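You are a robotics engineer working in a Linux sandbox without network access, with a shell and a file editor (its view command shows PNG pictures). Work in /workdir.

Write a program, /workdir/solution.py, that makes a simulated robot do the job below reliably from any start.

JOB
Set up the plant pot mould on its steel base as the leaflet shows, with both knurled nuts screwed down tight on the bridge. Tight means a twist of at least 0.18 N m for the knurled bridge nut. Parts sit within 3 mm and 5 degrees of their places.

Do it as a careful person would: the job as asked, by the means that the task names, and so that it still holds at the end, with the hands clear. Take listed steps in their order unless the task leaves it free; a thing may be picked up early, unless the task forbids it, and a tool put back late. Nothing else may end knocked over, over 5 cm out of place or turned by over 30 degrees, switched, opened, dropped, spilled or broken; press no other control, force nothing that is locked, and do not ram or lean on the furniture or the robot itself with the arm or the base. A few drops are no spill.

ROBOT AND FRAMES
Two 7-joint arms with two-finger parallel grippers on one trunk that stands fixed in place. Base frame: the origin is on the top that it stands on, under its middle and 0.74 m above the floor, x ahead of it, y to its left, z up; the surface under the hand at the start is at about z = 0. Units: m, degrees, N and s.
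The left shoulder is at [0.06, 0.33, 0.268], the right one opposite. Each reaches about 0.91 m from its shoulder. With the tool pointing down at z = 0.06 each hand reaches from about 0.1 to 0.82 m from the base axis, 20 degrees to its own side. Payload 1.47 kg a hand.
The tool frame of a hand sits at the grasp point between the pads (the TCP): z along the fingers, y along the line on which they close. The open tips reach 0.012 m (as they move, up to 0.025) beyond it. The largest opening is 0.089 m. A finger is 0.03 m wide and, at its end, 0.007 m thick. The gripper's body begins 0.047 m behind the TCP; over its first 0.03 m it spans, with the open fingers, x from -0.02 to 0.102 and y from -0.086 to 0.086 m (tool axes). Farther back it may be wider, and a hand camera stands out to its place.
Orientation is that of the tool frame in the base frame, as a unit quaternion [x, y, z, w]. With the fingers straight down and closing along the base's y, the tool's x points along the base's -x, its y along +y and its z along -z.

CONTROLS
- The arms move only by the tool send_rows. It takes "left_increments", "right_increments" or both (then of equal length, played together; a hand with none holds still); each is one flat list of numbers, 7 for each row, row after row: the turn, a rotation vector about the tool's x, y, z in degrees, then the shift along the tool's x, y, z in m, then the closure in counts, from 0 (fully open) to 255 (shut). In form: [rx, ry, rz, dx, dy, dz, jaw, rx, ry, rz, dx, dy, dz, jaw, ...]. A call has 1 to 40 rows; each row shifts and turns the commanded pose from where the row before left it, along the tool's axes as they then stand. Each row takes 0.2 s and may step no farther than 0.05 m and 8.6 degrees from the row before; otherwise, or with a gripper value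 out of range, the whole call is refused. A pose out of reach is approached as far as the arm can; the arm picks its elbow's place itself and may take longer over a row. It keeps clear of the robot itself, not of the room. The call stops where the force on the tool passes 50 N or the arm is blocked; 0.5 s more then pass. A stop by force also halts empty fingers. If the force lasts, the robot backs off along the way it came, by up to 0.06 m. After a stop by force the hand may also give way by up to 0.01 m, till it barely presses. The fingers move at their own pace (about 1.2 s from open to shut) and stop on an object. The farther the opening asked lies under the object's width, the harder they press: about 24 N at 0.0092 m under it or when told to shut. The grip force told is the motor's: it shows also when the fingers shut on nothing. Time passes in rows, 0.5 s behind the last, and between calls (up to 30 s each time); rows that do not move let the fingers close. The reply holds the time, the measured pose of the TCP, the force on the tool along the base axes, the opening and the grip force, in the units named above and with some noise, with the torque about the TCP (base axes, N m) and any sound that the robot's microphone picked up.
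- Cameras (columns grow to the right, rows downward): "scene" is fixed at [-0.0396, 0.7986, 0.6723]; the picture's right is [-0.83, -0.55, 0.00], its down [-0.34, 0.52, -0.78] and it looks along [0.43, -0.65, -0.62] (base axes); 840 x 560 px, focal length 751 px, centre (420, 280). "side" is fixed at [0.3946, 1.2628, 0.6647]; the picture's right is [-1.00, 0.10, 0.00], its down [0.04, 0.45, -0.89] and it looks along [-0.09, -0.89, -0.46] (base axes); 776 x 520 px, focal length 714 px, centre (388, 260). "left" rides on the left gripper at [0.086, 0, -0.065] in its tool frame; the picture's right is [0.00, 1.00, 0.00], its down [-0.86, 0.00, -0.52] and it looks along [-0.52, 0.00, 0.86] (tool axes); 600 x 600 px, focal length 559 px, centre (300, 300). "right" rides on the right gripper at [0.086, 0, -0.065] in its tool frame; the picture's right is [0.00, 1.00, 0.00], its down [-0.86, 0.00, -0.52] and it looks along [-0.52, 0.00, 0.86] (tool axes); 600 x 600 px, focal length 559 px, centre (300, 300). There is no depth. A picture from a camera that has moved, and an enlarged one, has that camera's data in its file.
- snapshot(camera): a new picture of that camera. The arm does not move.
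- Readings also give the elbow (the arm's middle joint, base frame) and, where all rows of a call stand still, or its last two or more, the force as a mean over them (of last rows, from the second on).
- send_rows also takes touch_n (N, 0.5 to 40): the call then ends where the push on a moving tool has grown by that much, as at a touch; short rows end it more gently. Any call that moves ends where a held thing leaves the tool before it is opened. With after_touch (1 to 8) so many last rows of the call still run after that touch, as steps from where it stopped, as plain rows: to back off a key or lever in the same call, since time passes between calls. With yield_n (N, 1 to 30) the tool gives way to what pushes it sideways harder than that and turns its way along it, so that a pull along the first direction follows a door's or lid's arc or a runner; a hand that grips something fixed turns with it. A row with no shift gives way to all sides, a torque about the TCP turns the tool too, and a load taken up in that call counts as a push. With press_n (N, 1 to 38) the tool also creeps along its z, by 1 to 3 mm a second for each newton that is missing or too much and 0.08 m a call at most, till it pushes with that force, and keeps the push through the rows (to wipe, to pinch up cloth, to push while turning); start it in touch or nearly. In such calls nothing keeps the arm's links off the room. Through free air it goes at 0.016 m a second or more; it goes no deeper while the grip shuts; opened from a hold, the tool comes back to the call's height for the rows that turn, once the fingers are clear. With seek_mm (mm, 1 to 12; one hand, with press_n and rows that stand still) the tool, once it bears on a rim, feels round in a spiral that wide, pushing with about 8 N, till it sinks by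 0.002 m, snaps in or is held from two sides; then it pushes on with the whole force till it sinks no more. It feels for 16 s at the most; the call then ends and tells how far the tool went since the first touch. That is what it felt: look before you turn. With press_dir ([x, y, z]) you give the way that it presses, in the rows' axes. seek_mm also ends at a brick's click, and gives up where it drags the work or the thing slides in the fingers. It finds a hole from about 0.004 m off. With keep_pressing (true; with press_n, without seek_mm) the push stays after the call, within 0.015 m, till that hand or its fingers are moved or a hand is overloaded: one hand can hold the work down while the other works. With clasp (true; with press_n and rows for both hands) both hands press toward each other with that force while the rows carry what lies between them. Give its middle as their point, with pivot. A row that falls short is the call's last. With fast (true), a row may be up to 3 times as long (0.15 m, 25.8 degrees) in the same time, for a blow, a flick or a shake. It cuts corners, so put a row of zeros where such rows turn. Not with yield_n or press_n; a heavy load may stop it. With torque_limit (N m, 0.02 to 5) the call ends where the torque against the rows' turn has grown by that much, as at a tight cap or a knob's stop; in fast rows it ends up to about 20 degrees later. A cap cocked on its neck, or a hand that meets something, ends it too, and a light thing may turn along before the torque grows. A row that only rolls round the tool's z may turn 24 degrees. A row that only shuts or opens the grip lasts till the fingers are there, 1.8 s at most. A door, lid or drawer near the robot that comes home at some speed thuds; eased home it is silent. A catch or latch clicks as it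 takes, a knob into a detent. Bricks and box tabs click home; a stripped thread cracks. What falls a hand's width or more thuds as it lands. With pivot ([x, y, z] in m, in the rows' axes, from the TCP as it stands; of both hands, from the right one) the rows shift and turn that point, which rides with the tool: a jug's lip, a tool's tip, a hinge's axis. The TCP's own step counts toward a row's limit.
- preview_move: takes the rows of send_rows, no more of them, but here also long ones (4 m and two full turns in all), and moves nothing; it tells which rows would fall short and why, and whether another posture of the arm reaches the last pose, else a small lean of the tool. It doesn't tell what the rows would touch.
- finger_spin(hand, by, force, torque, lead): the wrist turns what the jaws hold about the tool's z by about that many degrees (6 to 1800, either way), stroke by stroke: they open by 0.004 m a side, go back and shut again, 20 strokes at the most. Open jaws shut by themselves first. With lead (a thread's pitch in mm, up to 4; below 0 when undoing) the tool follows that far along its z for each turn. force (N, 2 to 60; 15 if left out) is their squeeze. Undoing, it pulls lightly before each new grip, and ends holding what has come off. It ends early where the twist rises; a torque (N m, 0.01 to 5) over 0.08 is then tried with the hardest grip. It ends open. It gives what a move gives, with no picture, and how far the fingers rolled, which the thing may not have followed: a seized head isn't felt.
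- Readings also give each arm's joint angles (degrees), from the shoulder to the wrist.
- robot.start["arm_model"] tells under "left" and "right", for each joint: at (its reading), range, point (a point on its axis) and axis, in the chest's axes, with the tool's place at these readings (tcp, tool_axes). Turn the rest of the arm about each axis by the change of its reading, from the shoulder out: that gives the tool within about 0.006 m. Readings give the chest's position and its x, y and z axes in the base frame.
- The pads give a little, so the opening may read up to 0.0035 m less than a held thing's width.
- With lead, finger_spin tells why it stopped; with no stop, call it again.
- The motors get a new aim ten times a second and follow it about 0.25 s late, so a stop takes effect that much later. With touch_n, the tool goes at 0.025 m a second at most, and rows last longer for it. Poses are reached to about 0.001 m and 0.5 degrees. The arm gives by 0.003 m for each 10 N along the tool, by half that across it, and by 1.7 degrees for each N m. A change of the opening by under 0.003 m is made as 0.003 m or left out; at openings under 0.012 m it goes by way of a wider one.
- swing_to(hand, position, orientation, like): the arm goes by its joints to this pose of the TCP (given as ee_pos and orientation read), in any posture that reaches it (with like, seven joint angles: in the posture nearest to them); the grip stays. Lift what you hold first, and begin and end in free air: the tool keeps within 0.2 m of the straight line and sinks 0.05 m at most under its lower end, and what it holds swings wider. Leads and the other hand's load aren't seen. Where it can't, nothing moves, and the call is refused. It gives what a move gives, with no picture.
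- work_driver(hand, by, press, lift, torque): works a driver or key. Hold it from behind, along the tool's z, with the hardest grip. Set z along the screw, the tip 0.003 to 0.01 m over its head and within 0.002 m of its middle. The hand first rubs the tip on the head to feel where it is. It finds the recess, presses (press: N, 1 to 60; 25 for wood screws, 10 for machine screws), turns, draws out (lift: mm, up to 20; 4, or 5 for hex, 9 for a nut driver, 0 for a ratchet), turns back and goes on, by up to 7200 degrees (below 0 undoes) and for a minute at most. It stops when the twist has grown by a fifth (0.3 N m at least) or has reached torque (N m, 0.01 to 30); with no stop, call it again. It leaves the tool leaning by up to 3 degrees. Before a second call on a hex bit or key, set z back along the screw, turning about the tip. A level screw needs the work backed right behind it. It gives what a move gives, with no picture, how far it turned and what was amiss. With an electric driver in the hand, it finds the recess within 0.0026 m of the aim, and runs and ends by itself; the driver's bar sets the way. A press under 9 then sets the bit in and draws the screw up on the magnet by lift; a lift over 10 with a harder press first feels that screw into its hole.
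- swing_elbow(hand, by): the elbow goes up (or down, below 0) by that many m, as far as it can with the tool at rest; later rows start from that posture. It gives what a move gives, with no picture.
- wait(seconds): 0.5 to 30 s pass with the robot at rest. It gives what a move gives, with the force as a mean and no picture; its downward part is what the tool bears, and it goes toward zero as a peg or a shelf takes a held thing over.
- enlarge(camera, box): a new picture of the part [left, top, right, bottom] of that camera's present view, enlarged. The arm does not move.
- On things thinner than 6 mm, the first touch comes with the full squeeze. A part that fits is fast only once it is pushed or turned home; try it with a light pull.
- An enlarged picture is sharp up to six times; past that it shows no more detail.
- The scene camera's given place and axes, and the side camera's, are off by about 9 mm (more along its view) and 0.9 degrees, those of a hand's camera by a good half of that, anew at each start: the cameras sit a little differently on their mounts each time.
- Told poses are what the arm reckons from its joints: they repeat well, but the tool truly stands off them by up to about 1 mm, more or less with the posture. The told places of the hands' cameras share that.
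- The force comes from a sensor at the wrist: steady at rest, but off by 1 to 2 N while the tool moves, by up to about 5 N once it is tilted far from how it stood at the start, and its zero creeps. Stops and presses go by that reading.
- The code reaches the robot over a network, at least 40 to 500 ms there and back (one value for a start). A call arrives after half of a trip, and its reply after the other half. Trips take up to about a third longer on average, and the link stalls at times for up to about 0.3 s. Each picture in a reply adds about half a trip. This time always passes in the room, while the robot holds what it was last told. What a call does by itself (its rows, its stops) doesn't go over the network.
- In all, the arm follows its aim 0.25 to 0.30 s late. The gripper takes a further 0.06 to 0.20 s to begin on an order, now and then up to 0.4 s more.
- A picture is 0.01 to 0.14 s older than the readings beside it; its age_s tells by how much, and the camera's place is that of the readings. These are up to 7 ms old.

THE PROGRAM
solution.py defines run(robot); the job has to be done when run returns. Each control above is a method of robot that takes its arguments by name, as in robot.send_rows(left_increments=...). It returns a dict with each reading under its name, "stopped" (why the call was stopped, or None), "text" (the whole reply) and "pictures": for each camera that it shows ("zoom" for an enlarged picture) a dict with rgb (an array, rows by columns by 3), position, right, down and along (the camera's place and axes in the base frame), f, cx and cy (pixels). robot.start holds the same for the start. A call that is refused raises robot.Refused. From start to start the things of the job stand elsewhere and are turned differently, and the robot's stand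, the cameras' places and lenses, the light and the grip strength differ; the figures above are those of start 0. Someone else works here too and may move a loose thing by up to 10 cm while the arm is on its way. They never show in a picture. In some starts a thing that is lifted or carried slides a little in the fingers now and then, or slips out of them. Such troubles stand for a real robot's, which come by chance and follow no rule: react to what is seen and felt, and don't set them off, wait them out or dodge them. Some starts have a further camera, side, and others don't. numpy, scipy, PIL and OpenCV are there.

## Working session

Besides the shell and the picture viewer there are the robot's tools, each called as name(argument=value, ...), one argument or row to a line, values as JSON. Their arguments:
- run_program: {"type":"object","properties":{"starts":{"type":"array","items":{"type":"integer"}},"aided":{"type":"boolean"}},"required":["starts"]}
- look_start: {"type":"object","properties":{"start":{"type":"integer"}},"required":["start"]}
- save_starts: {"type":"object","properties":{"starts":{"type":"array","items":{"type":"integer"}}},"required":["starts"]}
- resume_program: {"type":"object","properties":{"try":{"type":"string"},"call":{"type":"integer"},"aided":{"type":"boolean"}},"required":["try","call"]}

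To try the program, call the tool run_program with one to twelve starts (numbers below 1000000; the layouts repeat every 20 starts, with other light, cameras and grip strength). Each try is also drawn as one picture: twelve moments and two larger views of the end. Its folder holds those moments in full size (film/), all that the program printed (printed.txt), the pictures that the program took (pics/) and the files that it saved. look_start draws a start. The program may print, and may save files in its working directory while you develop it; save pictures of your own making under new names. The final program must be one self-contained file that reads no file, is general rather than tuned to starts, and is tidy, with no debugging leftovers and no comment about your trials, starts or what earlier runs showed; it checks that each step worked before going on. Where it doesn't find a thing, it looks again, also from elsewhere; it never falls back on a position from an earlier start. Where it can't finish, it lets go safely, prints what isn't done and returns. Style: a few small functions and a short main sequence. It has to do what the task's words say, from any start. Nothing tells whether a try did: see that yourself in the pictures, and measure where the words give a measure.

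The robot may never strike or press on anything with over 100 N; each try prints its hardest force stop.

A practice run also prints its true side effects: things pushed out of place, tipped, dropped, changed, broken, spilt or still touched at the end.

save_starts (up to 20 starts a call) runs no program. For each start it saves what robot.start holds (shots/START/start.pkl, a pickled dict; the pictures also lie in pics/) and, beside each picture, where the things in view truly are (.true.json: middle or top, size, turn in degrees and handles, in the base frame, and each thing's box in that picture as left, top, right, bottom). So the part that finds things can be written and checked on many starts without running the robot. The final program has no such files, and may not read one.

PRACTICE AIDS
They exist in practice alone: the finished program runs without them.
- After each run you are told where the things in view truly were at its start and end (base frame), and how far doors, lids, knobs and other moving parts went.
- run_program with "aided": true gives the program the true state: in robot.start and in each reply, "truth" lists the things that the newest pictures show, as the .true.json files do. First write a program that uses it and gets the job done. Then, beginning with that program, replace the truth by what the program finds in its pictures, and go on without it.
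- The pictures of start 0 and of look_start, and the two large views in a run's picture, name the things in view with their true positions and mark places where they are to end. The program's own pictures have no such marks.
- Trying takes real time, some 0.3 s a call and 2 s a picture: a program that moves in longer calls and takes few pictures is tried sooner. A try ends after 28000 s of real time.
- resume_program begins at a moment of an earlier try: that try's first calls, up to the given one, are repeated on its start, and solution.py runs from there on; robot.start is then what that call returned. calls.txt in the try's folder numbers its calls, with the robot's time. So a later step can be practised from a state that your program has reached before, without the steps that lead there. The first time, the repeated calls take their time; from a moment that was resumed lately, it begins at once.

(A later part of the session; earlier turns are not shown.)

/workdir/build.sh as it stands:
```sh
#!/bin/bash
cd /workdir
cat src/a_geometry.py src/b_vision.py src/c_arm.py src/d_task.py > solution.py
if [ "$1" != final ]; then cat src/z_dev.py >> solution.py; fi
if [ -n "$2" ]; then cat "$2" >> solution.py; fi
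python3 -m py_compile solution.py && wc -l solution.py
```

```bash
cd /workdir; grep -v "  fit v\|settle\|#  find" runs/029_start12/log.txt | cut -c1-220 | grep -v "view " | sed -n 1,140p
```

```text
[321s 271r]   left at [368.  -72.7 190.5] yaw -89.9 tilt [60.2  -0.04] F [ 0.2  0.  -0.3] gap 27.6 J [72, 74, -31, 21, -9, 137, 134] ['left hand out of reach, approached as far as the arm can: row 5 (row 5: the arm is st
[321s 271r]   right at [ 430.3 -329.6  330.4] yaw -180.0 tilt [ 0.23 -0.11] F [ 0.1 -0.2 -0.2] gap 41.2 J [0, -21, 0, 121, 0, 80, 0] ['left hand out of reach, approached as far as the arm can: row 5 (row 5: the arm is st
[322s 274r]   left at [366.8 -72.2 200.4] yaw -90.4 tilt [59.8   0.06] F [ 0.2 -0.3  0.3] gap 27.6 J [73, 72, -34, 25, -7, 136, 133] ['left hand out of reach, approached as far as the arm can: row 1 (row 1: the arm is st
[326s 280r]   left at [470.  420.  330.1] yaw 179.9 tilt [-0.34  0.11] F [0.3 0.  0.1] gap 27.6 J [-12, -11, -1, 112, 0, 79, -13] 
[328s 282r]   left at [470.2 420.1 330. ] yaw 179.9 tilt [-0.11 -0.23] F [0.3 0.1 0.2] gap 88.7 J [-12, -12, -1, 113, 0, 79, -12] 
[329s 284r]   left at [470.1 420.1 330. ] yaw 179.9 tilt [-0.11 -0.23] F [0.3 0.1 0.3] gap 88.7 J [-12, -12, -1, 113, 0, 79, -12] 
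[331s 287r]   left at [470.  181.4 329.7] yaw 180.0 tilt [0. 0.] F [0.1 0.1 0.2] gap 88.7 J [19, -8, 1, 109, 0, 79, 20] 
[332s 288r]   left at [470.  181.3 329.8] yaw 180.0 tilt [0. 0.] F [0.2 0.1 0.2] gap 88.7 J [19, -8, 1, 109, 0, 79, 20] 
[335s 293r]   left at [364.2 541.8 330.2] yaw -145.0 tilt [-0.03  0.11] F [0.5 0.1 0.2] gap 88.7 J [-34, -21, -1, 121, 0, 80, 0] 
[337s 294r]   right at [ 469.8 -149.4  329.9] yaw 180.0 tilt [0. 0.] F [-0.1 -0.5 -0.3] gap 41.2 J [21, -6, 2, 107, 0, 79, 24] 
[338s 295r]   right at [ 470.2 -149.7  329.7] yaw 179.9 tilt [ 0.11 -0.  ] F [ 0.2 -0.3 -0.2] gap 88.7 J [21, -6, 2, 107, 0, 79, 24] 
[339s 296r]   right at [ 470.2 -149.7  329.7] yaw 179.9 tilt [ 0.11 -0.  ] F [ 0.  -0.5 -0.2] gap 88.7 J [21, -6, 2, 107, 0, 79, 24] 
[342s 300r]   right at [470.2  60.  329.9] yaw 179.9 tilt [ 0.11 -0.  ] F [ 0.1 -0.5  0. ] gap 88.7 J [43, 18, 0, 77, 0, 85, 44] 
[343s 301r]   right at [470.7  59.1 329.9] yaw 179.9 tilt [ 0.11 -0.  ] F [ 0.  -0.3 -0.2] gap 88.7 J [43, 18, 0, 77, 0, 85, 44] 
[378s 372r]   right at [ 450.  -125.   270.6] yaw -32.5 tilt [ 0.08 -0.14] F [ 0.2 -0.5 -0.1] gap 88.7 J [27, -7, 1, 118, 0, 69, -120] 
[380s 374r]   right at [ 450.  -125.1  270.5] yaw -32.5 tilt [ 0.08 -0.14] F [ 0.1 -0.5 -0.2] gap 30.0 J [27, -7, 1, 118, 0, 69, -120] 
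[381s 376r]   right at [ 450.6 -124.7  160.6] yaw -32.4 tilt [-0.03 -0.11] F [ 0.  -0.3  0.2] gap 30.0 J [27, -1, 1, 129, 0, 51, -120] 
[382s 377r]   right at [ 450.4 -124.8  160.7] yaw -32.4 tilt [ 0.08 -0.14] F [ 0.2 -0.3  0. ] gap 30.0 J [27, -1, 1, 130, 0, 51, -120] 
[386s 382r]   right at [ 450.5 -125.1  159.8] yaw -152.2 tilt [-0.05  0.22] F [-0.1 -0.4 -0.2] gap 30.0 J [25, 0, 3, 129, 0, 51, 0] 
[387s 383r]   right at [ 450.4 -125.1  159.8] yaw -152.0 tilt [-0.17  0.19] F [ 0.  -0.4  0.1] gap 30.0 J [25, 0, 3, 129, 0, 51, 0] 
[391s 389r]   right at [ 450.2 -125.1  160.3] yaw 87.6 tilt [ 0.08 -0.08] F [ 0.1 -0.4 -0.2] gap 30.0 J [24, -1, 4, 130, 0, 51, 120] 
[392s 390r]   right at [ 450.2 -125.   160.3] yaw 87.7 tilt [ 0.08 -0.08] F [ 0.1 -0.3  0. ] gap 30.0 J [24, -1, 4, 130, 0, 51, 120] 
[392s 396r] ## lie v5 core q 0.68 middle [ 451.4 -123.7   25.4] up [-0.02  1.    0.08] tilt 85 lowest 8.6
[408s 416r]   right at [ 449.3 -125.3  270.2] yaw 87.6 tilt [ 0.08 -0.24] F [ 0.  -0.5 -0.2] gap 30.0 J [23, -7, 4, 118, 1, 69, 120] 
[413s 423r]   right at [367.7 -62.7 269.8] yaw -19.0 tilt [ 0.09 -0.13] F [ 0.4 -0.6 -0.1] gap 30.0 J [41, -13, 0, 124, 0, 69, -120] 
[414s 425r]   right at [367.8 -62.8 269.7] yaw -19.0 tilt [ 0.09 -0.13] F [ 0.3 -0.5 -0.1] gap 42.0 J [41, -13, 0, 124, 0, 69, -120] 
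[416s 427r]   right at [367.9 -62.7  74.4] yaw -19.0 tilt [-0.02 -0.11] F [ 0.2 -0.5  0.1] gap 42.0 J [40, 4, 0, 141, 0, 35, -120] 
[418s 428r]   right at [367.9 -62.6  74.9] yaw -19.0 tilt [ 0.09 -0.13] F [ 0.1 -0.6 -0.1] gap 42.0 J [40, 4, 0, 141, 0, 35, -120] 
[422s 432r]   right at [368.1 -62.3  74.5] yaw -139.1 tilt [-0.15  0.07] F [ 0.1 -0.5 -0.2] gap 42.0 J [43, 4, -2, 141, 0, 35, 0] 
[423s 433r]   right at [368.1 -62.4  74.5] yaw -139.0 tilt [-0.15  0.07] F [ 0.1 -0.5  0. ] gap 42.0 J [43, 4, -2, 141, 0, 35, 0] 
[427s 437r]   right at [368.1 -63.   74.6] yaw 100.9 tilt [0.16 0.02] F [ 0.2 -0.5 -0.1] gap 42.0 J [46, 4, -5, 141, 1, 35, 119] 
[428s 438r]   right at [368.1 -62.9  74.6] yaw 101.1 tilt [0.16 0.02] F [ 0.1 -0.6 -0.2] gap 42.0 J [46, 4, -5, 141, 1, 35, 119] 
[428s 445r] ## lie v8 nut q 0.80 middle [367.5 -62.   15. ] up [ 0. -0. -1.] tilt 180 lowest 8.9
[438s 455r]   right at [367.7 -62.5 269.7] yaw 101.1 tilt [0.16 0.02] F [ 0.2 -0.3 -0.2] gap 42.0 J [50, -14, -8, 124, -2, 69, 121] 
[444s 462r]   right at [ 398.  -213.   270.2] yaw -41.1 tilt [0.15 0.07] F [ 0.3 -0.6 -0.2] gap 42.0 J [3, -24, 13, 133, 6, 71, -125] 
[445s 463r]   right at [ 397.9 -213.1  270.1] yaw -41.1 tilt [0.15 0.07] F [ 0.1 -0.5  0. ] gap 42.0 J [3, -24, 13, 133, 6, 71, -125] 
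[447s 466r]   right at [ 398.1 -212.7   74.4] yaw -41.1 tilt [0.04 0.11] F [ 0.  -0.6  0.3] gap 42.0 J [4, -5, 15, 151, 2, 34, -122] 
[448s 467r]   right at [ 398.  -212.8   74.6] yaw -41.1 tilt [0.15 0.07] F [ 0.2 -0.3 -0.1] gap 42.0 J [4, -5, 15, 151, 3, 33, -122] 
[452s 470r]   right at [ 398.  -212.9   74.9] yaw -160.9 tilt [-0.11 -0.02] F [ 0.1 -0.6 -0.3] gap 42.0 J [-2, -5, 22, 151, 3, 34, -2] 
[453s 472r]   right at [ 398.  -212.9   74.8] yaw -160.7 tilt [-0.11 -0.02] F [ 0.  -0.6 -0.2] gap 42.0 J [-2, -5, 22, 151, 3, 34, -3] 
[457s 477r]   right at [ 397.7 -212.6   74.7] yaw 78.8 tilt [-0.09 -0.07] F [ 0.  -0.5  0.1] gap 42.0 J [-9, -6, 28, 151, 5, 34, 117] 
[458s 478r]   right at [ 397.7 -212.7   74.6] yaw 79.0 tilt [ 0. -0.] F [ 0.1 -0.6 -0.1] gap 42.0 J [-9, -6, 28, 151, 5, 34, 117] 
[458s 486r] ## lie v11 nut q 0.80 middle [ 397.3 -212.7   17.2] up [-0. -0.  1.] tilt 0 lowest 9.3
[472s 503r]   right at [ 397.5 -213.4  270.2] yaw 78.9 tilt [ 0.07 -0.09] F [ 0.3 -0.6 -0.3] gap 42.0 J [-11, -26, 26, 133, 12, 72, 109] 
[473s 504r]   right at [ 452.3 -156.9  269.5] yaw 90.2 tilt [24.9   1.28] F [ 0.8 -0.2  0. ] gap 42.0 J [11, -13, 1, 127, 28, 64, 90] 
[474s 506r]   right at [ 452.3 -157.1  269.7] yaw 90.2 tilt [25.    1.18] F [ 0.4 -0.2  0.2] gap 50.0 J [11, -13, 1, 127, 28, 64, 90] 
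[483s 514r]   right at [ 451.8 -156.6   74.1] yaw 90.2 tilt [25.    1.18] F [0.7 0.  0.2] gap 50.0 J [13, 6, 3, 140, 44, 36, 69] 
[485s 516r]   right at [ 452.2 -140.3   38.3] yaw 90.2 tilt [25.    1.18] F [ 0.7 -0.4  0.2] gap 50.0 J [14, 13, 6, 139, 50, 30, 65] 
[485s 516r] ## take core right 0.036000000000000004
[487s 518r]   right at [ 452.2 -140.5   38.4] yaw 90.2 tilt [25.    1.18] F [ 1.1 -0.2  0.8] gap 34.4 J [14, 13, 6, 139, 50, 30, 65] 
[487s 518r] ## spot core [449. -93.   7.] tilt 0
[489s 521r]   right at [ 451.2 -139.9  174.6] yaw 90.1 tilt [24.91  1.24] F [ 0.8  0.1 -0.5] gap 34.4 J [13, -6, 3, 136, 34, 49, 84] 
[490s 524r]   right at [416.  -98.6 187.6] yaw 98.7 tilt [ 1.86 18.42] F [ 0.2 -0.2 -1.3] gap 34.4 J [18, 6, 10, 115, 10, 74, 106] 
[492s 526r]   right at [ 419.3 -100.7  197.2] yaw 98.7 tilt [-30.07  16.76] F [ 0.1 -0.3 -2. ] gap 34.4 J [29, 20, 12, 97, -15, 96, 126] 
[494s 528r]   right at [448.3 -80.4 193.1] yaw 89.7 tilt [-59.98   0.23] F [-0.3 -0.7 -3. ] gap 34.4 J [46, 37, 8, 82, -38, 112, 147] 
[500s 536r]   right at [448.3 -81.4  58.3] yaw 89.9 tilt [-59.98   0.3 ] F [-0.2 -0.2 -1.9] gap 34.4 J [46, 49, 6, 84, -37, 100, 154] ["stopped in row 8 (right hand): the force on the tool changed by as much as was asked
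[501s 539r]   right at [448.3 -81.4  58.3] yaw 89.9 tilt [-59.98   0.3 ] F [ 0.3 -0.5 -2.4] gap 48.1 J [46, 49, 6, 84, -37, 100, 154] 
[503s 541r]   right at [448.8 -46.9  78.4] yaw 89.8 tilt [-60.02   0.35] F [ 0.  -0.5 -2.4] gap 48.1 J [49, 52, 6, 75, -36, 106, 152] 
[505s 544r]   right at [448.6 -46.4 270.4] yaw 89.8 tilt [-59.94   0.35] F [ 0.2 -0.5 -2.5] gap 48.1 J [52, 40, 4, 66, -38, 124, 139] 
[511s 553r]   right at [448.  -93.7 270.3] yaw -28.8 tilt [ 0.22 -0.06] F [ 0.2 -0.4 -0.3] gap 48.1 J [27, -4, 4, 115, 0, 69, -120] 
[513s 554r]   right at [448.4 -93.3 270.2] yaw -28.8 tilt [ 0.22 -0.06] F [ 0.1 -0.3 -0.1] gap 30.0 J [27, -4, 4, 115, 0, 69, -120] 
[514s 556r]   right at [448.2 -93.5 160.3] yaw -28.8 tilt [0.14 0.08] F [ 0.1 -0.4  0. ] gap 30.0 J [27, 2, 4, 126, 0, 52, -120] 
[515s 557r]   right at [448.  -93.5 160.6] yaw -28.8 tilt [ 0.22 -0.06] F [ 0.1 -0.5  0. ] gap 30.0 J [27, 2, 4, 127, 0, 52, -120] 
[519s 561r]   right at [448.1 -93.6 160. ] yaw -148.4 tilt [-0.  0.] F [ 0.4 -0.7 -0.1] gap 30.0 J [28, 2, 4, 127, 0, 52, 0] 
[520s 563r]   right at [448.1 -93.6 160. ] yaw -148.2 tilt [ 0.03 -0.11] F [ 0.  -0.6  0. ] gap 30.0 J [28, 2, 4, 127, 0, 52, 0] 
[524s 568r]   right at [448.1 -93.1 159.9] yaw 90.9 tilt [-0.33  0.32] F [ 0.1 -0.4  0. ] gap 30.0 J [29, 2, 3, 126, 0, 52, 121] 
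[526s 569r]   right at [448.1 -93.1 159.9] yaw 91.1 tilt [-0.33  0.32] F [ 0.  -0.4 -0.1] gap 30.0 J [29, 2, 3, 126, 0, 52, 120] 
[526s 576r] ## lie v14 core q 0.85 middle [448.3 -92.8  40.8] up [-0. -0.  1.] tilt 0 lowest 10.5
[526s 576r] ## SAY toppled
[540s 591r]   right at [448.  -93.2 269.7] yaw 91.1 tilt [-0.33  0.32] F [ 0.  -0.4 -0.3] gap 30.0 J [28, -4, 3, 114, 0, 70, 120] 
[545s 595r]   right at [ 367.5 -111.9  269.6] yaw -90.3 tilt [65.29 -0.08] F [2.2 0.7 0. ] gap 30.0 J [4, -25, -2, 152, 71, 73, -123] 
[546s 596r]   right at [ 367.6 -111.9  269.6] yaw -90.3 tilt [65.29 -0.08] F [ 2.   0.8 -0.1] gap 42.0 J [4, -25, -2, 152, 71, 73, -123] 
[556s 602r]   right at [ 367.6 -111.9   50.3] yaw -90.2 tilt [65.4  -0.11] F [2.1 0.7 0.2] gap 42.0 J [6, 16, -1, 150, 89, 65, -165] 
[558s 604r]   right at [367.6 -75.7  34.1] yaw -90.1 tilt [65.29  0.03] F [2.  0.6 0. ] gap 42.0 J [9, 20, 3, 148, 96, 63, -167] 
[558s 604r] ## take nut right 0.028
[560s 606r]   right at [367.4 -75.9  34.1] yaw -90.3 tilt [65.29 -0.08] F [1.9 0.5 0.2] gap 27.6 J [9, 20, 3, 148, 96, 63, -167] 
[560s 606r] ## spot nut [369. -56.  23.] tilt 94
[562s 609r]   right at [366.7 -76.  170.4] yaw -90.2 tilt [65.33 -0.02] F [ 2.1  0.7 -0.8] gap 27.6 J [9, -9, 3, 154, 85, 64, -141] 
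[564s 611r]   right at [304.9 -48.5 178.5] yaw -82.6 tilt [38.03 28.3 ] F [ 1.6  0.8 -1.4] gap 27.6 J [13, -7, 11, 141, 51, 70, -103] 
[565s 613r]   right at [305.5 -60.6 179.3] yaw -82.9 tilt [ 2.81 26.05] F [ 0.6  0.3 -1.6] gap 27.6 J [17, -2, 20, 127, 19, 75, -69] 
[567s 615r]   right at [368.9 -45.2 174.8] yaw -89.9 tilt [-21.17  -0.02] F [-0.3 -0.7 -1.3] gap 27.6 J [25, 7, 26, 117, -17, 74, -32] 
[573s 622r]   right at [368.3 -44.9  38.1] yaw -89.8 tilt [-21.27   0.05] F [-0.4 -1.1 -0.1] gap 27.6 J [27, 22, 23, 123, -27, 56, -22] ["stopped in row 8 (right hand): the force on the tool changed by as much as was ask
[575s 624r]   right at [368.3 -44.9  38. ] yaw -89.8 tilt [-21.27   0.05] F [-0.3 -0.8 -0.8] gap 41.6 J [27, 22, 23, 123, -27, 56, -22] 
[576s 626r]   right at [368.5 -30.9  75.7] yaw -89.7 tilt [-21.19  -0.06] F [-0.2 -0.7 -1. ] gap 41.6 J [27, 19, 24, 120, -24, 62, -24] 
[579s 628r]   right at [368.9 -31.3 270.6] yaw -89.7 tilt [-21.19  -0.06] F [ 0.  -0.7 -1. ] gap 41.6 J [26, 5, 27, 104, -15, 89, -35] 
[582s 630r]   right at [368.4 -63.7 269.8] yaw -19.3 tilt [-0.13 -0.09] F [ 0.1 -0.5 -0.1] gap 41.6 J [37, -13, 3, 124, 1, 69, -120] 
[583s 631r]   right at [368.2 -63.5 269.9] yaw -19.2 tilt [-0.02 -0.11] F [ 0.1 -0.6 -0.1] gap 41.6 J [37, -13, 3, 124, 1, 69, -121] 
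[585s 632r]   right at [368.9 -63.6  74.4] yaw -19.2 tilt [-0.11  0.02] F [ 0.2 -0.6  0.2] gap 41.6 J [37, 4, 4, 141, -1, 35, -120] 
[586s 633r]   right at [368.8 -63.7  74.9] yaw -19.2 tilt [-0.02 -0.11] F [ 0.2 -0.6  0. ] gap 41.6 J [37, 4, 4, 141, -1, 35, -120] 
[590s 636r]   right at [368.7 -62.8  74.4] yaw -139.1 tilt [-0.08  0.21] F [ 0.2 -0.7  0. ] gap 41.6 J [40, 4, 1, 141, 0, 35, 0] 
[591s 637r]   right at [368.7 -62.8  74.4] yaw -139.0 tilt [0.07 0.15] F [ 0.2 -0.8  0.1] gap 41.6 J [40, 4, 1, 141, 0, 35, 0] 
[595s 641r]   right at [368.6 -63.3  74.5] yaw 100.4 tilt [-0.16 -0.01] F [ 0.2 -0.5 -0.2] gap 41.6 J [43, 4, -2, 141, 0, 35, 121] 
[596s 641r]   right at [368.6 -63.4  74.4] yaw 100.6 tilt [-0.15 -0.18] F [ 0.  -0.5  0.1] gap 41.6 J [43, 4, -2, 141, 0, 35, 120] 
[596s 649r] ## lie v17 nut q 0.66 middle [364.6 -62.3  23.2] up [0.65 0.76 0.01] tilt 90 lowest 9.2
[610s 667r]   right at [369.4 -64.4 271.3] yaw 100.6 tilt [-0.15 -0.18] F [ 0.4 -0.7  0. ] gap 41.6 J [42, -13, -1, 124, 0, 70, 120] 
[614s 671r]   right at [ 429.9 -329.8  330.3] yaw -179.9 tilt [0.23 0.  ] F [ 0.1 -0.5 -0.2] gap 41.6 J [0, -21, 0, 121, 0, 80, 0] 
[617s 675r]   left at [354.6 -71.7 269.9] yaw 91.9 tilt [  4.87 -10.15] F [-0.2  0.7  0.5] gap 88.7 J [45, 3, 14, 107, -13, 69, -25] 
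[619s 677r]   left at [354.7 -71.6 269.9] yaw 92.0 tilt [  4.89 -10.14] F [0.  0.6 0.6] gap 42.8 J [45, 3, 14, 107, -13, 69, -25] 
[627s 685r]   left at [354.5 -71.9  79. ] yaw 92.0 tilt [  4.89 -10.14] F [0.1 0.5 0.6] gap 42.8 J [45, 18, 13, 122, -23, 42, -14] 
[629s 688r]   left at [361.3 -68.3  40.3] yaw 91.9 tilt [  4.87 -10.15] F [0.2 0.4 0.7] gap 42.8 J [45, 22, 11, 122, -26, 36, -11] 
[629s 688r] ## take nut left 0.028
[631s 690r]   left at [361.3 -68.1  40.2] yaw 92.0 tilt [  4.89 -10.14] F [0.2 0.5 0.7] gap 27.2 J [45, 22, 11, 122, -26, 36, -11] 
[631s 690r] ## spot nut [369. -48.  16.] tilt 43
[633s 696r]   left at [361.3 -68.3 176.1] yaw 91.9 tilt [  4.87 -10.15] F [0.1 0.3 0. ] gap 27.2 J [43, 8, 15, 117, -16, 55, -21] 
[634s 700r]   left at [327.9 -74.3 178.1] yaw 86.0 tilt [-9.82  4.81] F [ 0.2  0.4 -0.1] gap 27.2 J [37, 3, 16, 124, 12, 49, -48] 
[635s 703r]   left at [334.6 -74.6 177.5] yaw 85.3 tilt [-27.75   8.76] F [0.3 0.6 0.2] gap 27.2 J [34, -1, 14, 132, 41, 40, -76] 
[638s 708r]   left at [368.  -45.8 174.4] yaw 89.8 tilt [-42.1    0.06] F [0.2 0.7 0. ] gap 27.2 J [32, -4, 11, 140, 70, 32, -105] 
[644s 725r]   left at [368.5 -46.1  38.2] yaw 89.8 tilt [-42.02  -0.02] F [0.2 1.9 1.7] gap 27.2 J [33, 18, 12, 135, 99, 26, -140] ["stopped in row 8 (left hand): the force on the tool changed by as much as was asked; th
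[645s 728r]   left at [368.4 -46.1  38.1] yaw 89.8 tilt [-42.02  -0.02] F [0.3 0.8 0.9] gap 41.2 J [33, 18, 12, 135, 99, 26, -140] 
[647s 730r]   left at [368.2 -19.6  67.8] yaw 89.8 tilt [-42.02  -0.02] F [0.3 0.7 0.6] gap 41.2 J [31, 10, 11, 141, 92, 28, -134] 
[650s 734r]   left at [368.  -18.9 270.5] yaw 89.8 tilt [-42.02  -0.02] F [0.5 0.9 0.8] gap 41.2 J [27, -18, 10, 139, 55, 45, -89] 
[653s 737r]   left at [363.4 541.6 329.5] yaw -145.2 tilt [-0.18 -0.18] F [0.2 0.5 0.2] gap 41.2 J [-34, -21, -1, 121, 0, 80, 0] 
[656s 741r]   right at [368.2 -53.5 270. ] yaw -17.9 tilt [-0.11  0.02] F [ 0.2 -0.8 -0.3] gap 41.6 J [38, -12, 4, 123, 1, 69, -121] 
[657s 742r]   right at [368.5 -53.7 270.3] yaw -18.1 tilt [-0.11  0.02] F [ 0.1 -0.7 -0.2] gap 41.6 J [38, -12, 4, 123, 1, 69, -121] 
[659s 745r]   right at [369.  -53.8  75.3] yaw -18.1 tilt [-0.11  0.02] F [ 0.1 -0.7  0.2] gap 41.6 J [37, 5, 4, 140, -1, 36, -120] 
[660s 746r]   right at [369.  -53.8  75. ] yaw -18.1 tilt [-0.11  0.02] F [ 0.2 -0.5 -0.2] gap 41.6 J [37, 5, 4, 140, -1, 36, -120] 
[665s 752r]   right at [369.  -53.6  74.4] yaw -138.4 tilt [0.07 0.15] F [ 0.  -0.2 -0.1] gap 41.6 J [42, 5, 0, 140, 0, 36, 0] 
[666s 753r]   right at [369.1 -53.6  74.5] yaw -138.2 tilt [0.07 0.15] F [ 0.2 -0.5  0. ] gap 41.6 J [42, 5, 0, 140, 0, 36, 0] 
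[670s 759r]   right at [369.  -53.6  75.1] yaw 101.4 tilt [ 0.27 -0.22] F [ 0.2 -0.6 -0.2] gap 41.6 J [46, 5, -4, 140, 1, 35, 120] 
[671s 760r]   right at [369.  -53.6  75.1] yaw 101.6 tilt [ 0.27 -0.22] F [ 0.2 -0.6 -0.2] gap 41.6 J [46, 5, -4, 140, 1, 35, 120] 
[671s 768r] ## lie v20 nut q 0.81 middle [368.5 -47.6  17.1] up [-0.  0.  1.] tilt 0 lowest 9.1
```

View /workdir/runs/029_start12/film.png

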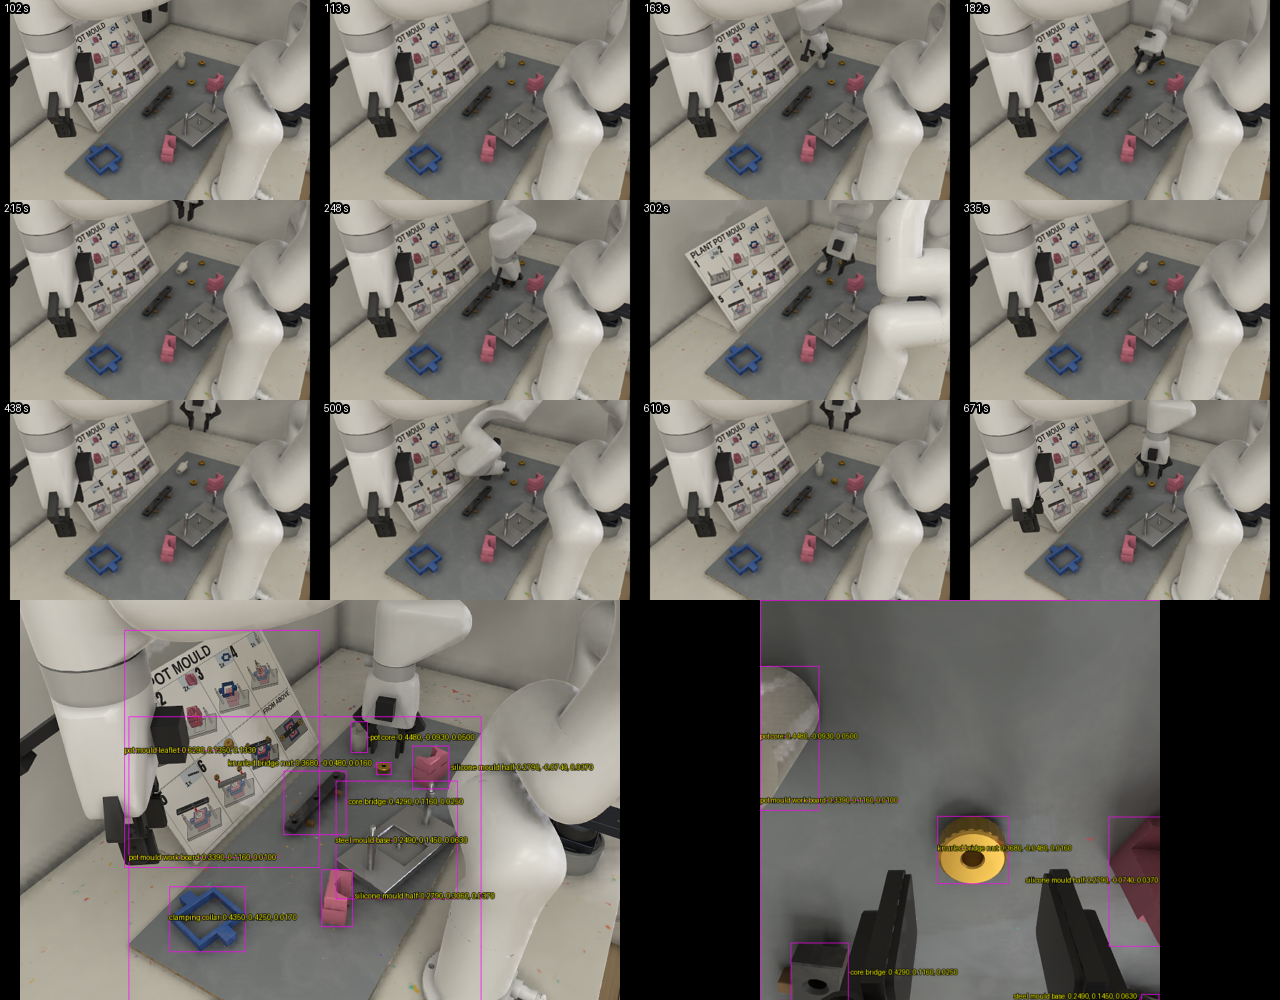

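```bash
cd /workdir; ./build.sh; cp -r src dev/src_030
```

```text
1322 solution.py
```

run_program(
  starts=[38,14,18,9],
)

```text
start 38: the program ran to its end; ended at 2920 s after 1094 calls; force stops 0; side effects: none; picture: runs/030_start38/film.png
truly, at the start (base frame, m): steel mould base middle [0.178, 0.242, 0.061], turned 91.0 degrees; silicone mould half middle [0.279, 0.306, 0.037], turned -70.0 degrees; silicone mould half middle [0.279, -0.074, 0.037], turned 75.0 degrees; clamping collar middle [0.449, 0.367, 0.017], turned -64.0 degrees; pot core middle [0.329, -0.185, 0.05], turned -142.0 degrees; core bridge middle [0.429, 0.116, 0.025], turned -90.0 degrees; knurled bridge nut middle [0.378, -0.027, 0.016], turned 126.0 degrees; knurled bridge nut middle [0.333, 0.026, 0.016], turned 178.0 degrees; pot mould work board middle [0.339, 0.116, 0.01], turned -90.0 degrees; pot mould leaflet middle [0.637, 0.08, 0.133], turned -90.0 degrees
truly, at the end (base frame, m): steel mould base middle [0.184, 0.152, 0.062], turned 99.0 degrees; silicone mould half middle [0.203, 0.155, 0.047], turned -81.0 degrees; silicone mould half middle [0.167, 0.149, 0.045], turned 99.0 degrees; clamping collar middle [0.184, 0.153, 0.06], turned -81.0 degrees; pot core middle [0.183, 0.152, 0.071], turned -103.0 degrees; core bridge middle [0.182, 0.152, 0.102], turned -81.0 degrees; knurled bridge nut middle [0.379, -0.024, 0.016], turned 136.0 degrees; knurled bridge nut middle [0.192, 0.077, 0.116], turned -179.0 degrees
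[741s] Looking again: the nut has to be taken another way.
[855s] Looking again: the nut has to be taken another way.
[967s] Looking again: the nut has to be taken another way.
[1082s] Looking again: the nut has to be taken another way.
[1194s] Looking again: the nut has to be taken another way.
[1307s] Looking again: the nut has to be taken another way.
[1422s] Looking again: the nut has to be taken another way.
[1536s] Looking again: the nut has to be taken another way.
[1646s] Looking again: the nut has to be taken another way.
[1762s] Looking again: the nut has to be taken another way.
[1874s] Looking again: the nut has to be taken another way.
[1986s] Looking again: the nut has to be taken another way.
[2099s] Looking again: the nut has to be taken another way.
[2212s] Looking again: the nut has to be taken another way.
[2327s] Looking again: the nut has to be taken another way.
[2439s] Looking again: the nut has to be taken another way.
[2552s] Looking again: the nut has to be taken another way.
[2668s] Looking again: the nut has to be taken another way.
[2787s] Looking again: the nut has to be taken another way.
[2901s] Looking again: the nut has to be taken another way.
[2920s] Not done: nut

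start 14: the program ran to its end; ended at 1628 s after 632 calls; force stops 0; side effects: none; picture: runs/030_start14/film.png
truly, at the start (base frame, m): steel mould base middle [0.199, 0.165, 0.061], turned -19.0 degrees; silicone mould half middle [0.279, 0.306, 0.037], turned -70.0 degrees; silicone mould half middle [0.279, -0.074, 0.037], turned 75.0 degrees; clamping collar middle [0.453, 0.364, 0.017], turned -88.0 degrees; pot core middle [0.368, -0.24, 0.05], turned -103.0 degrees; core bridge middle [0.429, 0.116, 0.025], turned -90.0 degrees; knurled bridge nut middle [0.486, 0.057, 0.016], turned 172.0 degrees; knurled bridge nut middle [0.49, -0.125, 0.016], turned 127.0 degrees; pot mould leaflet middle [0.63, 0.106, 0.133], turned -91.0 degrees; pot mould work board middle [0.339, 0.116, 0.01], turned -90.0 degrees
truly, at the end (base frame, m): steel mould base middle [0.205, 0.134, 0.061], turned -13.0 degrees; silicone mould half middle [0.202, 0.117, 0.046], turned 167.0 degrees; silicone mould half middle [0.21, 0.152, 0.046], turned -13.0 degrees; clamping collar middle [0.205, 0.135, 0.06], turned 167.0 degrees; pot core middle [0.178, -0.332, 0.018], turned -32.0 degrees; core bridge middle [0.429, 0.116, 0.025], turned -90.0 degrees; knurled bridge nut middle [0.486, 0.057, 0.016], turned 172.0 degrees; knurled bridge nut middle [0.49, -0.125, 0.016], turned 127.0 degrees
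[442s] Looking again: the core isn't in the fingers.
[536s] Looking again: the core isn't in the fingers.
[536s] Looking again: the left arm can't swing to [0.47 0.42 0.33]: it found no way there; nothing moved.
[630s] Looking again: the core isn't in the fingers.
[726s] Looking again: the core isn't in the fingers.
[726s] Looking again: the left arm can't swing to [0.47 0.42 0.33]: it found no way there; nothing moved.
[726s] Looking again: the left arm can't swing to [0.47 0.42 0.33]: it found no way there; nothing moved.
[726s] Looking again: the left arm can't swing to [0.47 0.42 0.33]: it found no way there; nothing moved.
[810s] Looking again: the left arm can't swing to [ 0.18 -0.32  0.27]: it found no way there; nothing moved.
[894s] Looking again: the left arm can't swing to [ 0.18 -0.32  0.27]: it found no way there; nothing moved.
[991s] Looking again: the core isn't in the fingers.
[1084s] Looking again: the core isn't in the fingers.
[1164s] Looking again: the left arm can't swing to [ 0.18 -0.32  0.27]: it found no way there; nothing moved.
[1261s] Looking again: the core isn't in the fingers.
[1342s] Looking again: the left arm can't swing to [ 0.18 -0.32  0.27]: it found no way there; nothing moved.
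[1436s] Looking again: the core isn't in the fingers.
[1533s] Looking again: the core isn't in the fingers.
[1624s] Looking again: the core isn't in the fingers.
[1624s] Looking again: the left arm can't swing to [0.47 0.42 0.33]: it found no way there; nothing moved.
[1624s] Looking again: the left arm can't swing to [0.47 0.42 0.33]: it found no way there; nothing moved.
[1628s] Not done: core, bridge, nut, nut

start 18: the program ran to its end; ended at 2708 s after 1023 calls; force stops 0; side effects: none; picture: runs/030_start18/film.png
truly, at the start (base frame, m): steel mould base middle [0.179, 0.242, 0.061], turned 91.0 degrees; silicone mould half middle [0.279, 0.306, 0.037], turned -70.0 degrees; silicone mould half middle [0.279, -0.074, 0.037], turned 75.0 degrees; clamping collar middle [0.449, 0.367, 0.017], turned -64.0 degrees; pot core middle [0.329, -0.185, 0.05], turned -142.0 degrees; core bridge middle [0.429, 0.116, 0.025], turned -90.0 degrees; knurled bridge nut middle [0.378, -0.027, 0.016], turned 126.0 degrees; knurled bridge nut middle [0.333, 0.026, 0.016], turned 178.0 degrees; pot mould work board middle [0.339, 0.116, 0.01], turned -90.0 degrees; pot mould leaflet middle [0.637, 0.08, 0.133], turned -90.0 degrees
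truly, at the end (base frame, m): steel mould base middle [0.186, 0.162, 0.062], turned 97.0 degrees; silicone mould half middle [0.205, 0.164, 0.047], turned -82.0 degrees; silicone mould half middle [0.169, 0.159, 0.045], turned 98.0 degrees; clamping collar middle [0.186, 0.162, 0.06], turned -82.0 degrees; pot core middle [0.185, 0.162, 0.071], turned -93.0 degrees; core bridge middle [0.184, 0.162, 0.102], turned -83.0 degrees; knurled bridge nut middle [0.193, 0.087, 0.116], turned 169.0 degrees; knurled bridge nut middle [0.338, 0.016, 0.016], turned 135.0 degrees; pot mould work board middle [0.339, 0.116, 0.01], turned -90.0 degrees; pot mould leaflet middle [0.637, 0.08, 0.133], turned -90.0 degrees
[391s] Looking again: the collar has to be taken another way.
[567s] Looking again: the core isn't in the fingers.
[969s] Looking again: the nut has to be taken another way.
[1084s] Looking again: the nut has to be taken another way.
[1193s] Looking again: the nut has to be taken another way.
[1305s] Looking again: the nut has to be taken another way.
[1417s] Looking again: the nut has to be taken another way.
[1530s] Looking again: the nut has to be taken another way.
[1535s] Looking again: the nut isn't in the fingers.
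[1705s] Looking again: the nut has to be taken another way.
[1818s] Looking again: the nut has to be taken another way.
[1929s] Looking again: the nut has to be taken another way.
[2040s] Looking again: the nut has to be taken another way.
[2152s] Looking again: the nut has to be taken another way.
[2264s] Looking again: the nut has to be taken another way.
[2269s] Looking again: the nut isn't in the fingers.
[2366s] Looking again: the nut has to be taken another way.
[2477s] Looking again: the nut has to be taken another way.
[2590s] Looking again: the nut has to be taken another way.
[2704s] Looking again: the nut has to be taken another way.
[2708s] The hands aren't clear: the nut isn't in the fingers.
[2708s] Not done: nut

start 9: the program ran to its end; ended at 2231 s after 808 calls; force stops 0; side effects: none; picture: runs/030_start9/film.png
truly, at the start (base frame, m): steel mould base middle [0.18, 0.165, 0.061], turned 4.0 degrees; silicone mould half middle [0.279, 0.306, 0.037], turned -70.0 degrees; silicone mould half middle [0.279, -0.074, 0.037], turned 75.0 degrees; clamping collar middle [0.428, 0.405, 0.017], turned -173.0 degrees; pot core middle [0.375, -0.246, 0.05], turned -125.0 degrees; core bridge middle [0.429, 0.116, 0.025], turned -90.0 degrees; knurled bridge nut middle [0.35, 0.04, 0.016], turned 69.0 degrees; knurled bridge nut middle [0.466, -0.185, 0.016], turned -135.0 degrees; pot mould work board middle [0.339, 0.116, 0.01], turned -90.0 degrees; pot mould leaflet middle [0.634, 0.126, 0.133], turned -89.0 degrees
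truly, at the end (base frame, m): steel mould base middle [0.195, 0.117, 0.061], turned 18.0 degrees; silicone mould half middle [0.201, 0.099, 0.046], turned -162.0 degrees; silicone mould half middle [0.19, 0.133, 0.046], turned 18.0 degrees; clamping collar middle [0.195, 0.116, 0.06], turned -162.0 degrees; pot core middle [0.195, 0.117, 0.07], turned -47.0 degrees; core bridge middle [0.397, 0.192, 0.015], turned -136.0 degrees; knurled bridge nut middle [0.35, 0.04, 0.016], turned 70.0 degrees; knurled bridge nut middle [0.466, -0.185, 0.016], turned -135.0 degrees
[79s] Looking again: the half isn't where it was.
[424s] Looking again: the collar isn't where it was.
[562s] Looking again: the core isn't in the fingers.
[722s] Looking again: the bridge isn't in the fingers.
[872s] Looking again: the bridge isn't where it was put.
[1018s] Looking again: the bridge isn't where it was put.
[1123s] Looking again: the hand met something on its way to the bridge.
[1224s] Looking again: the hand met something on its way to the bridge.
[1296s] Looking again: no hand can get at the bridge.
[1378s] Looking again: no hand can get at the bridge.
[1462s] Looking again: no hand can get at the bridge.
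[1546s] Looking again: no hand can get at the bridge.
[1654s] Looking again: the hand met something on its way to the bridge.
[1728s] Looking again: no hand can get at the bridge.
[1809s] Looking again: no hand can get at the bridge.
[1890s] Looking again: no hand can get at the bridge.
[1974s] Looking again: no hand can get at the bridge.
[2051s] Looking again: no hand can get at the bridge.
[2133s] Looking again: no hand can get at the bridge.
[2216s] Looking again: no hand can get at the bridge.
[2231s] Not done: bridge, nut, nut
```

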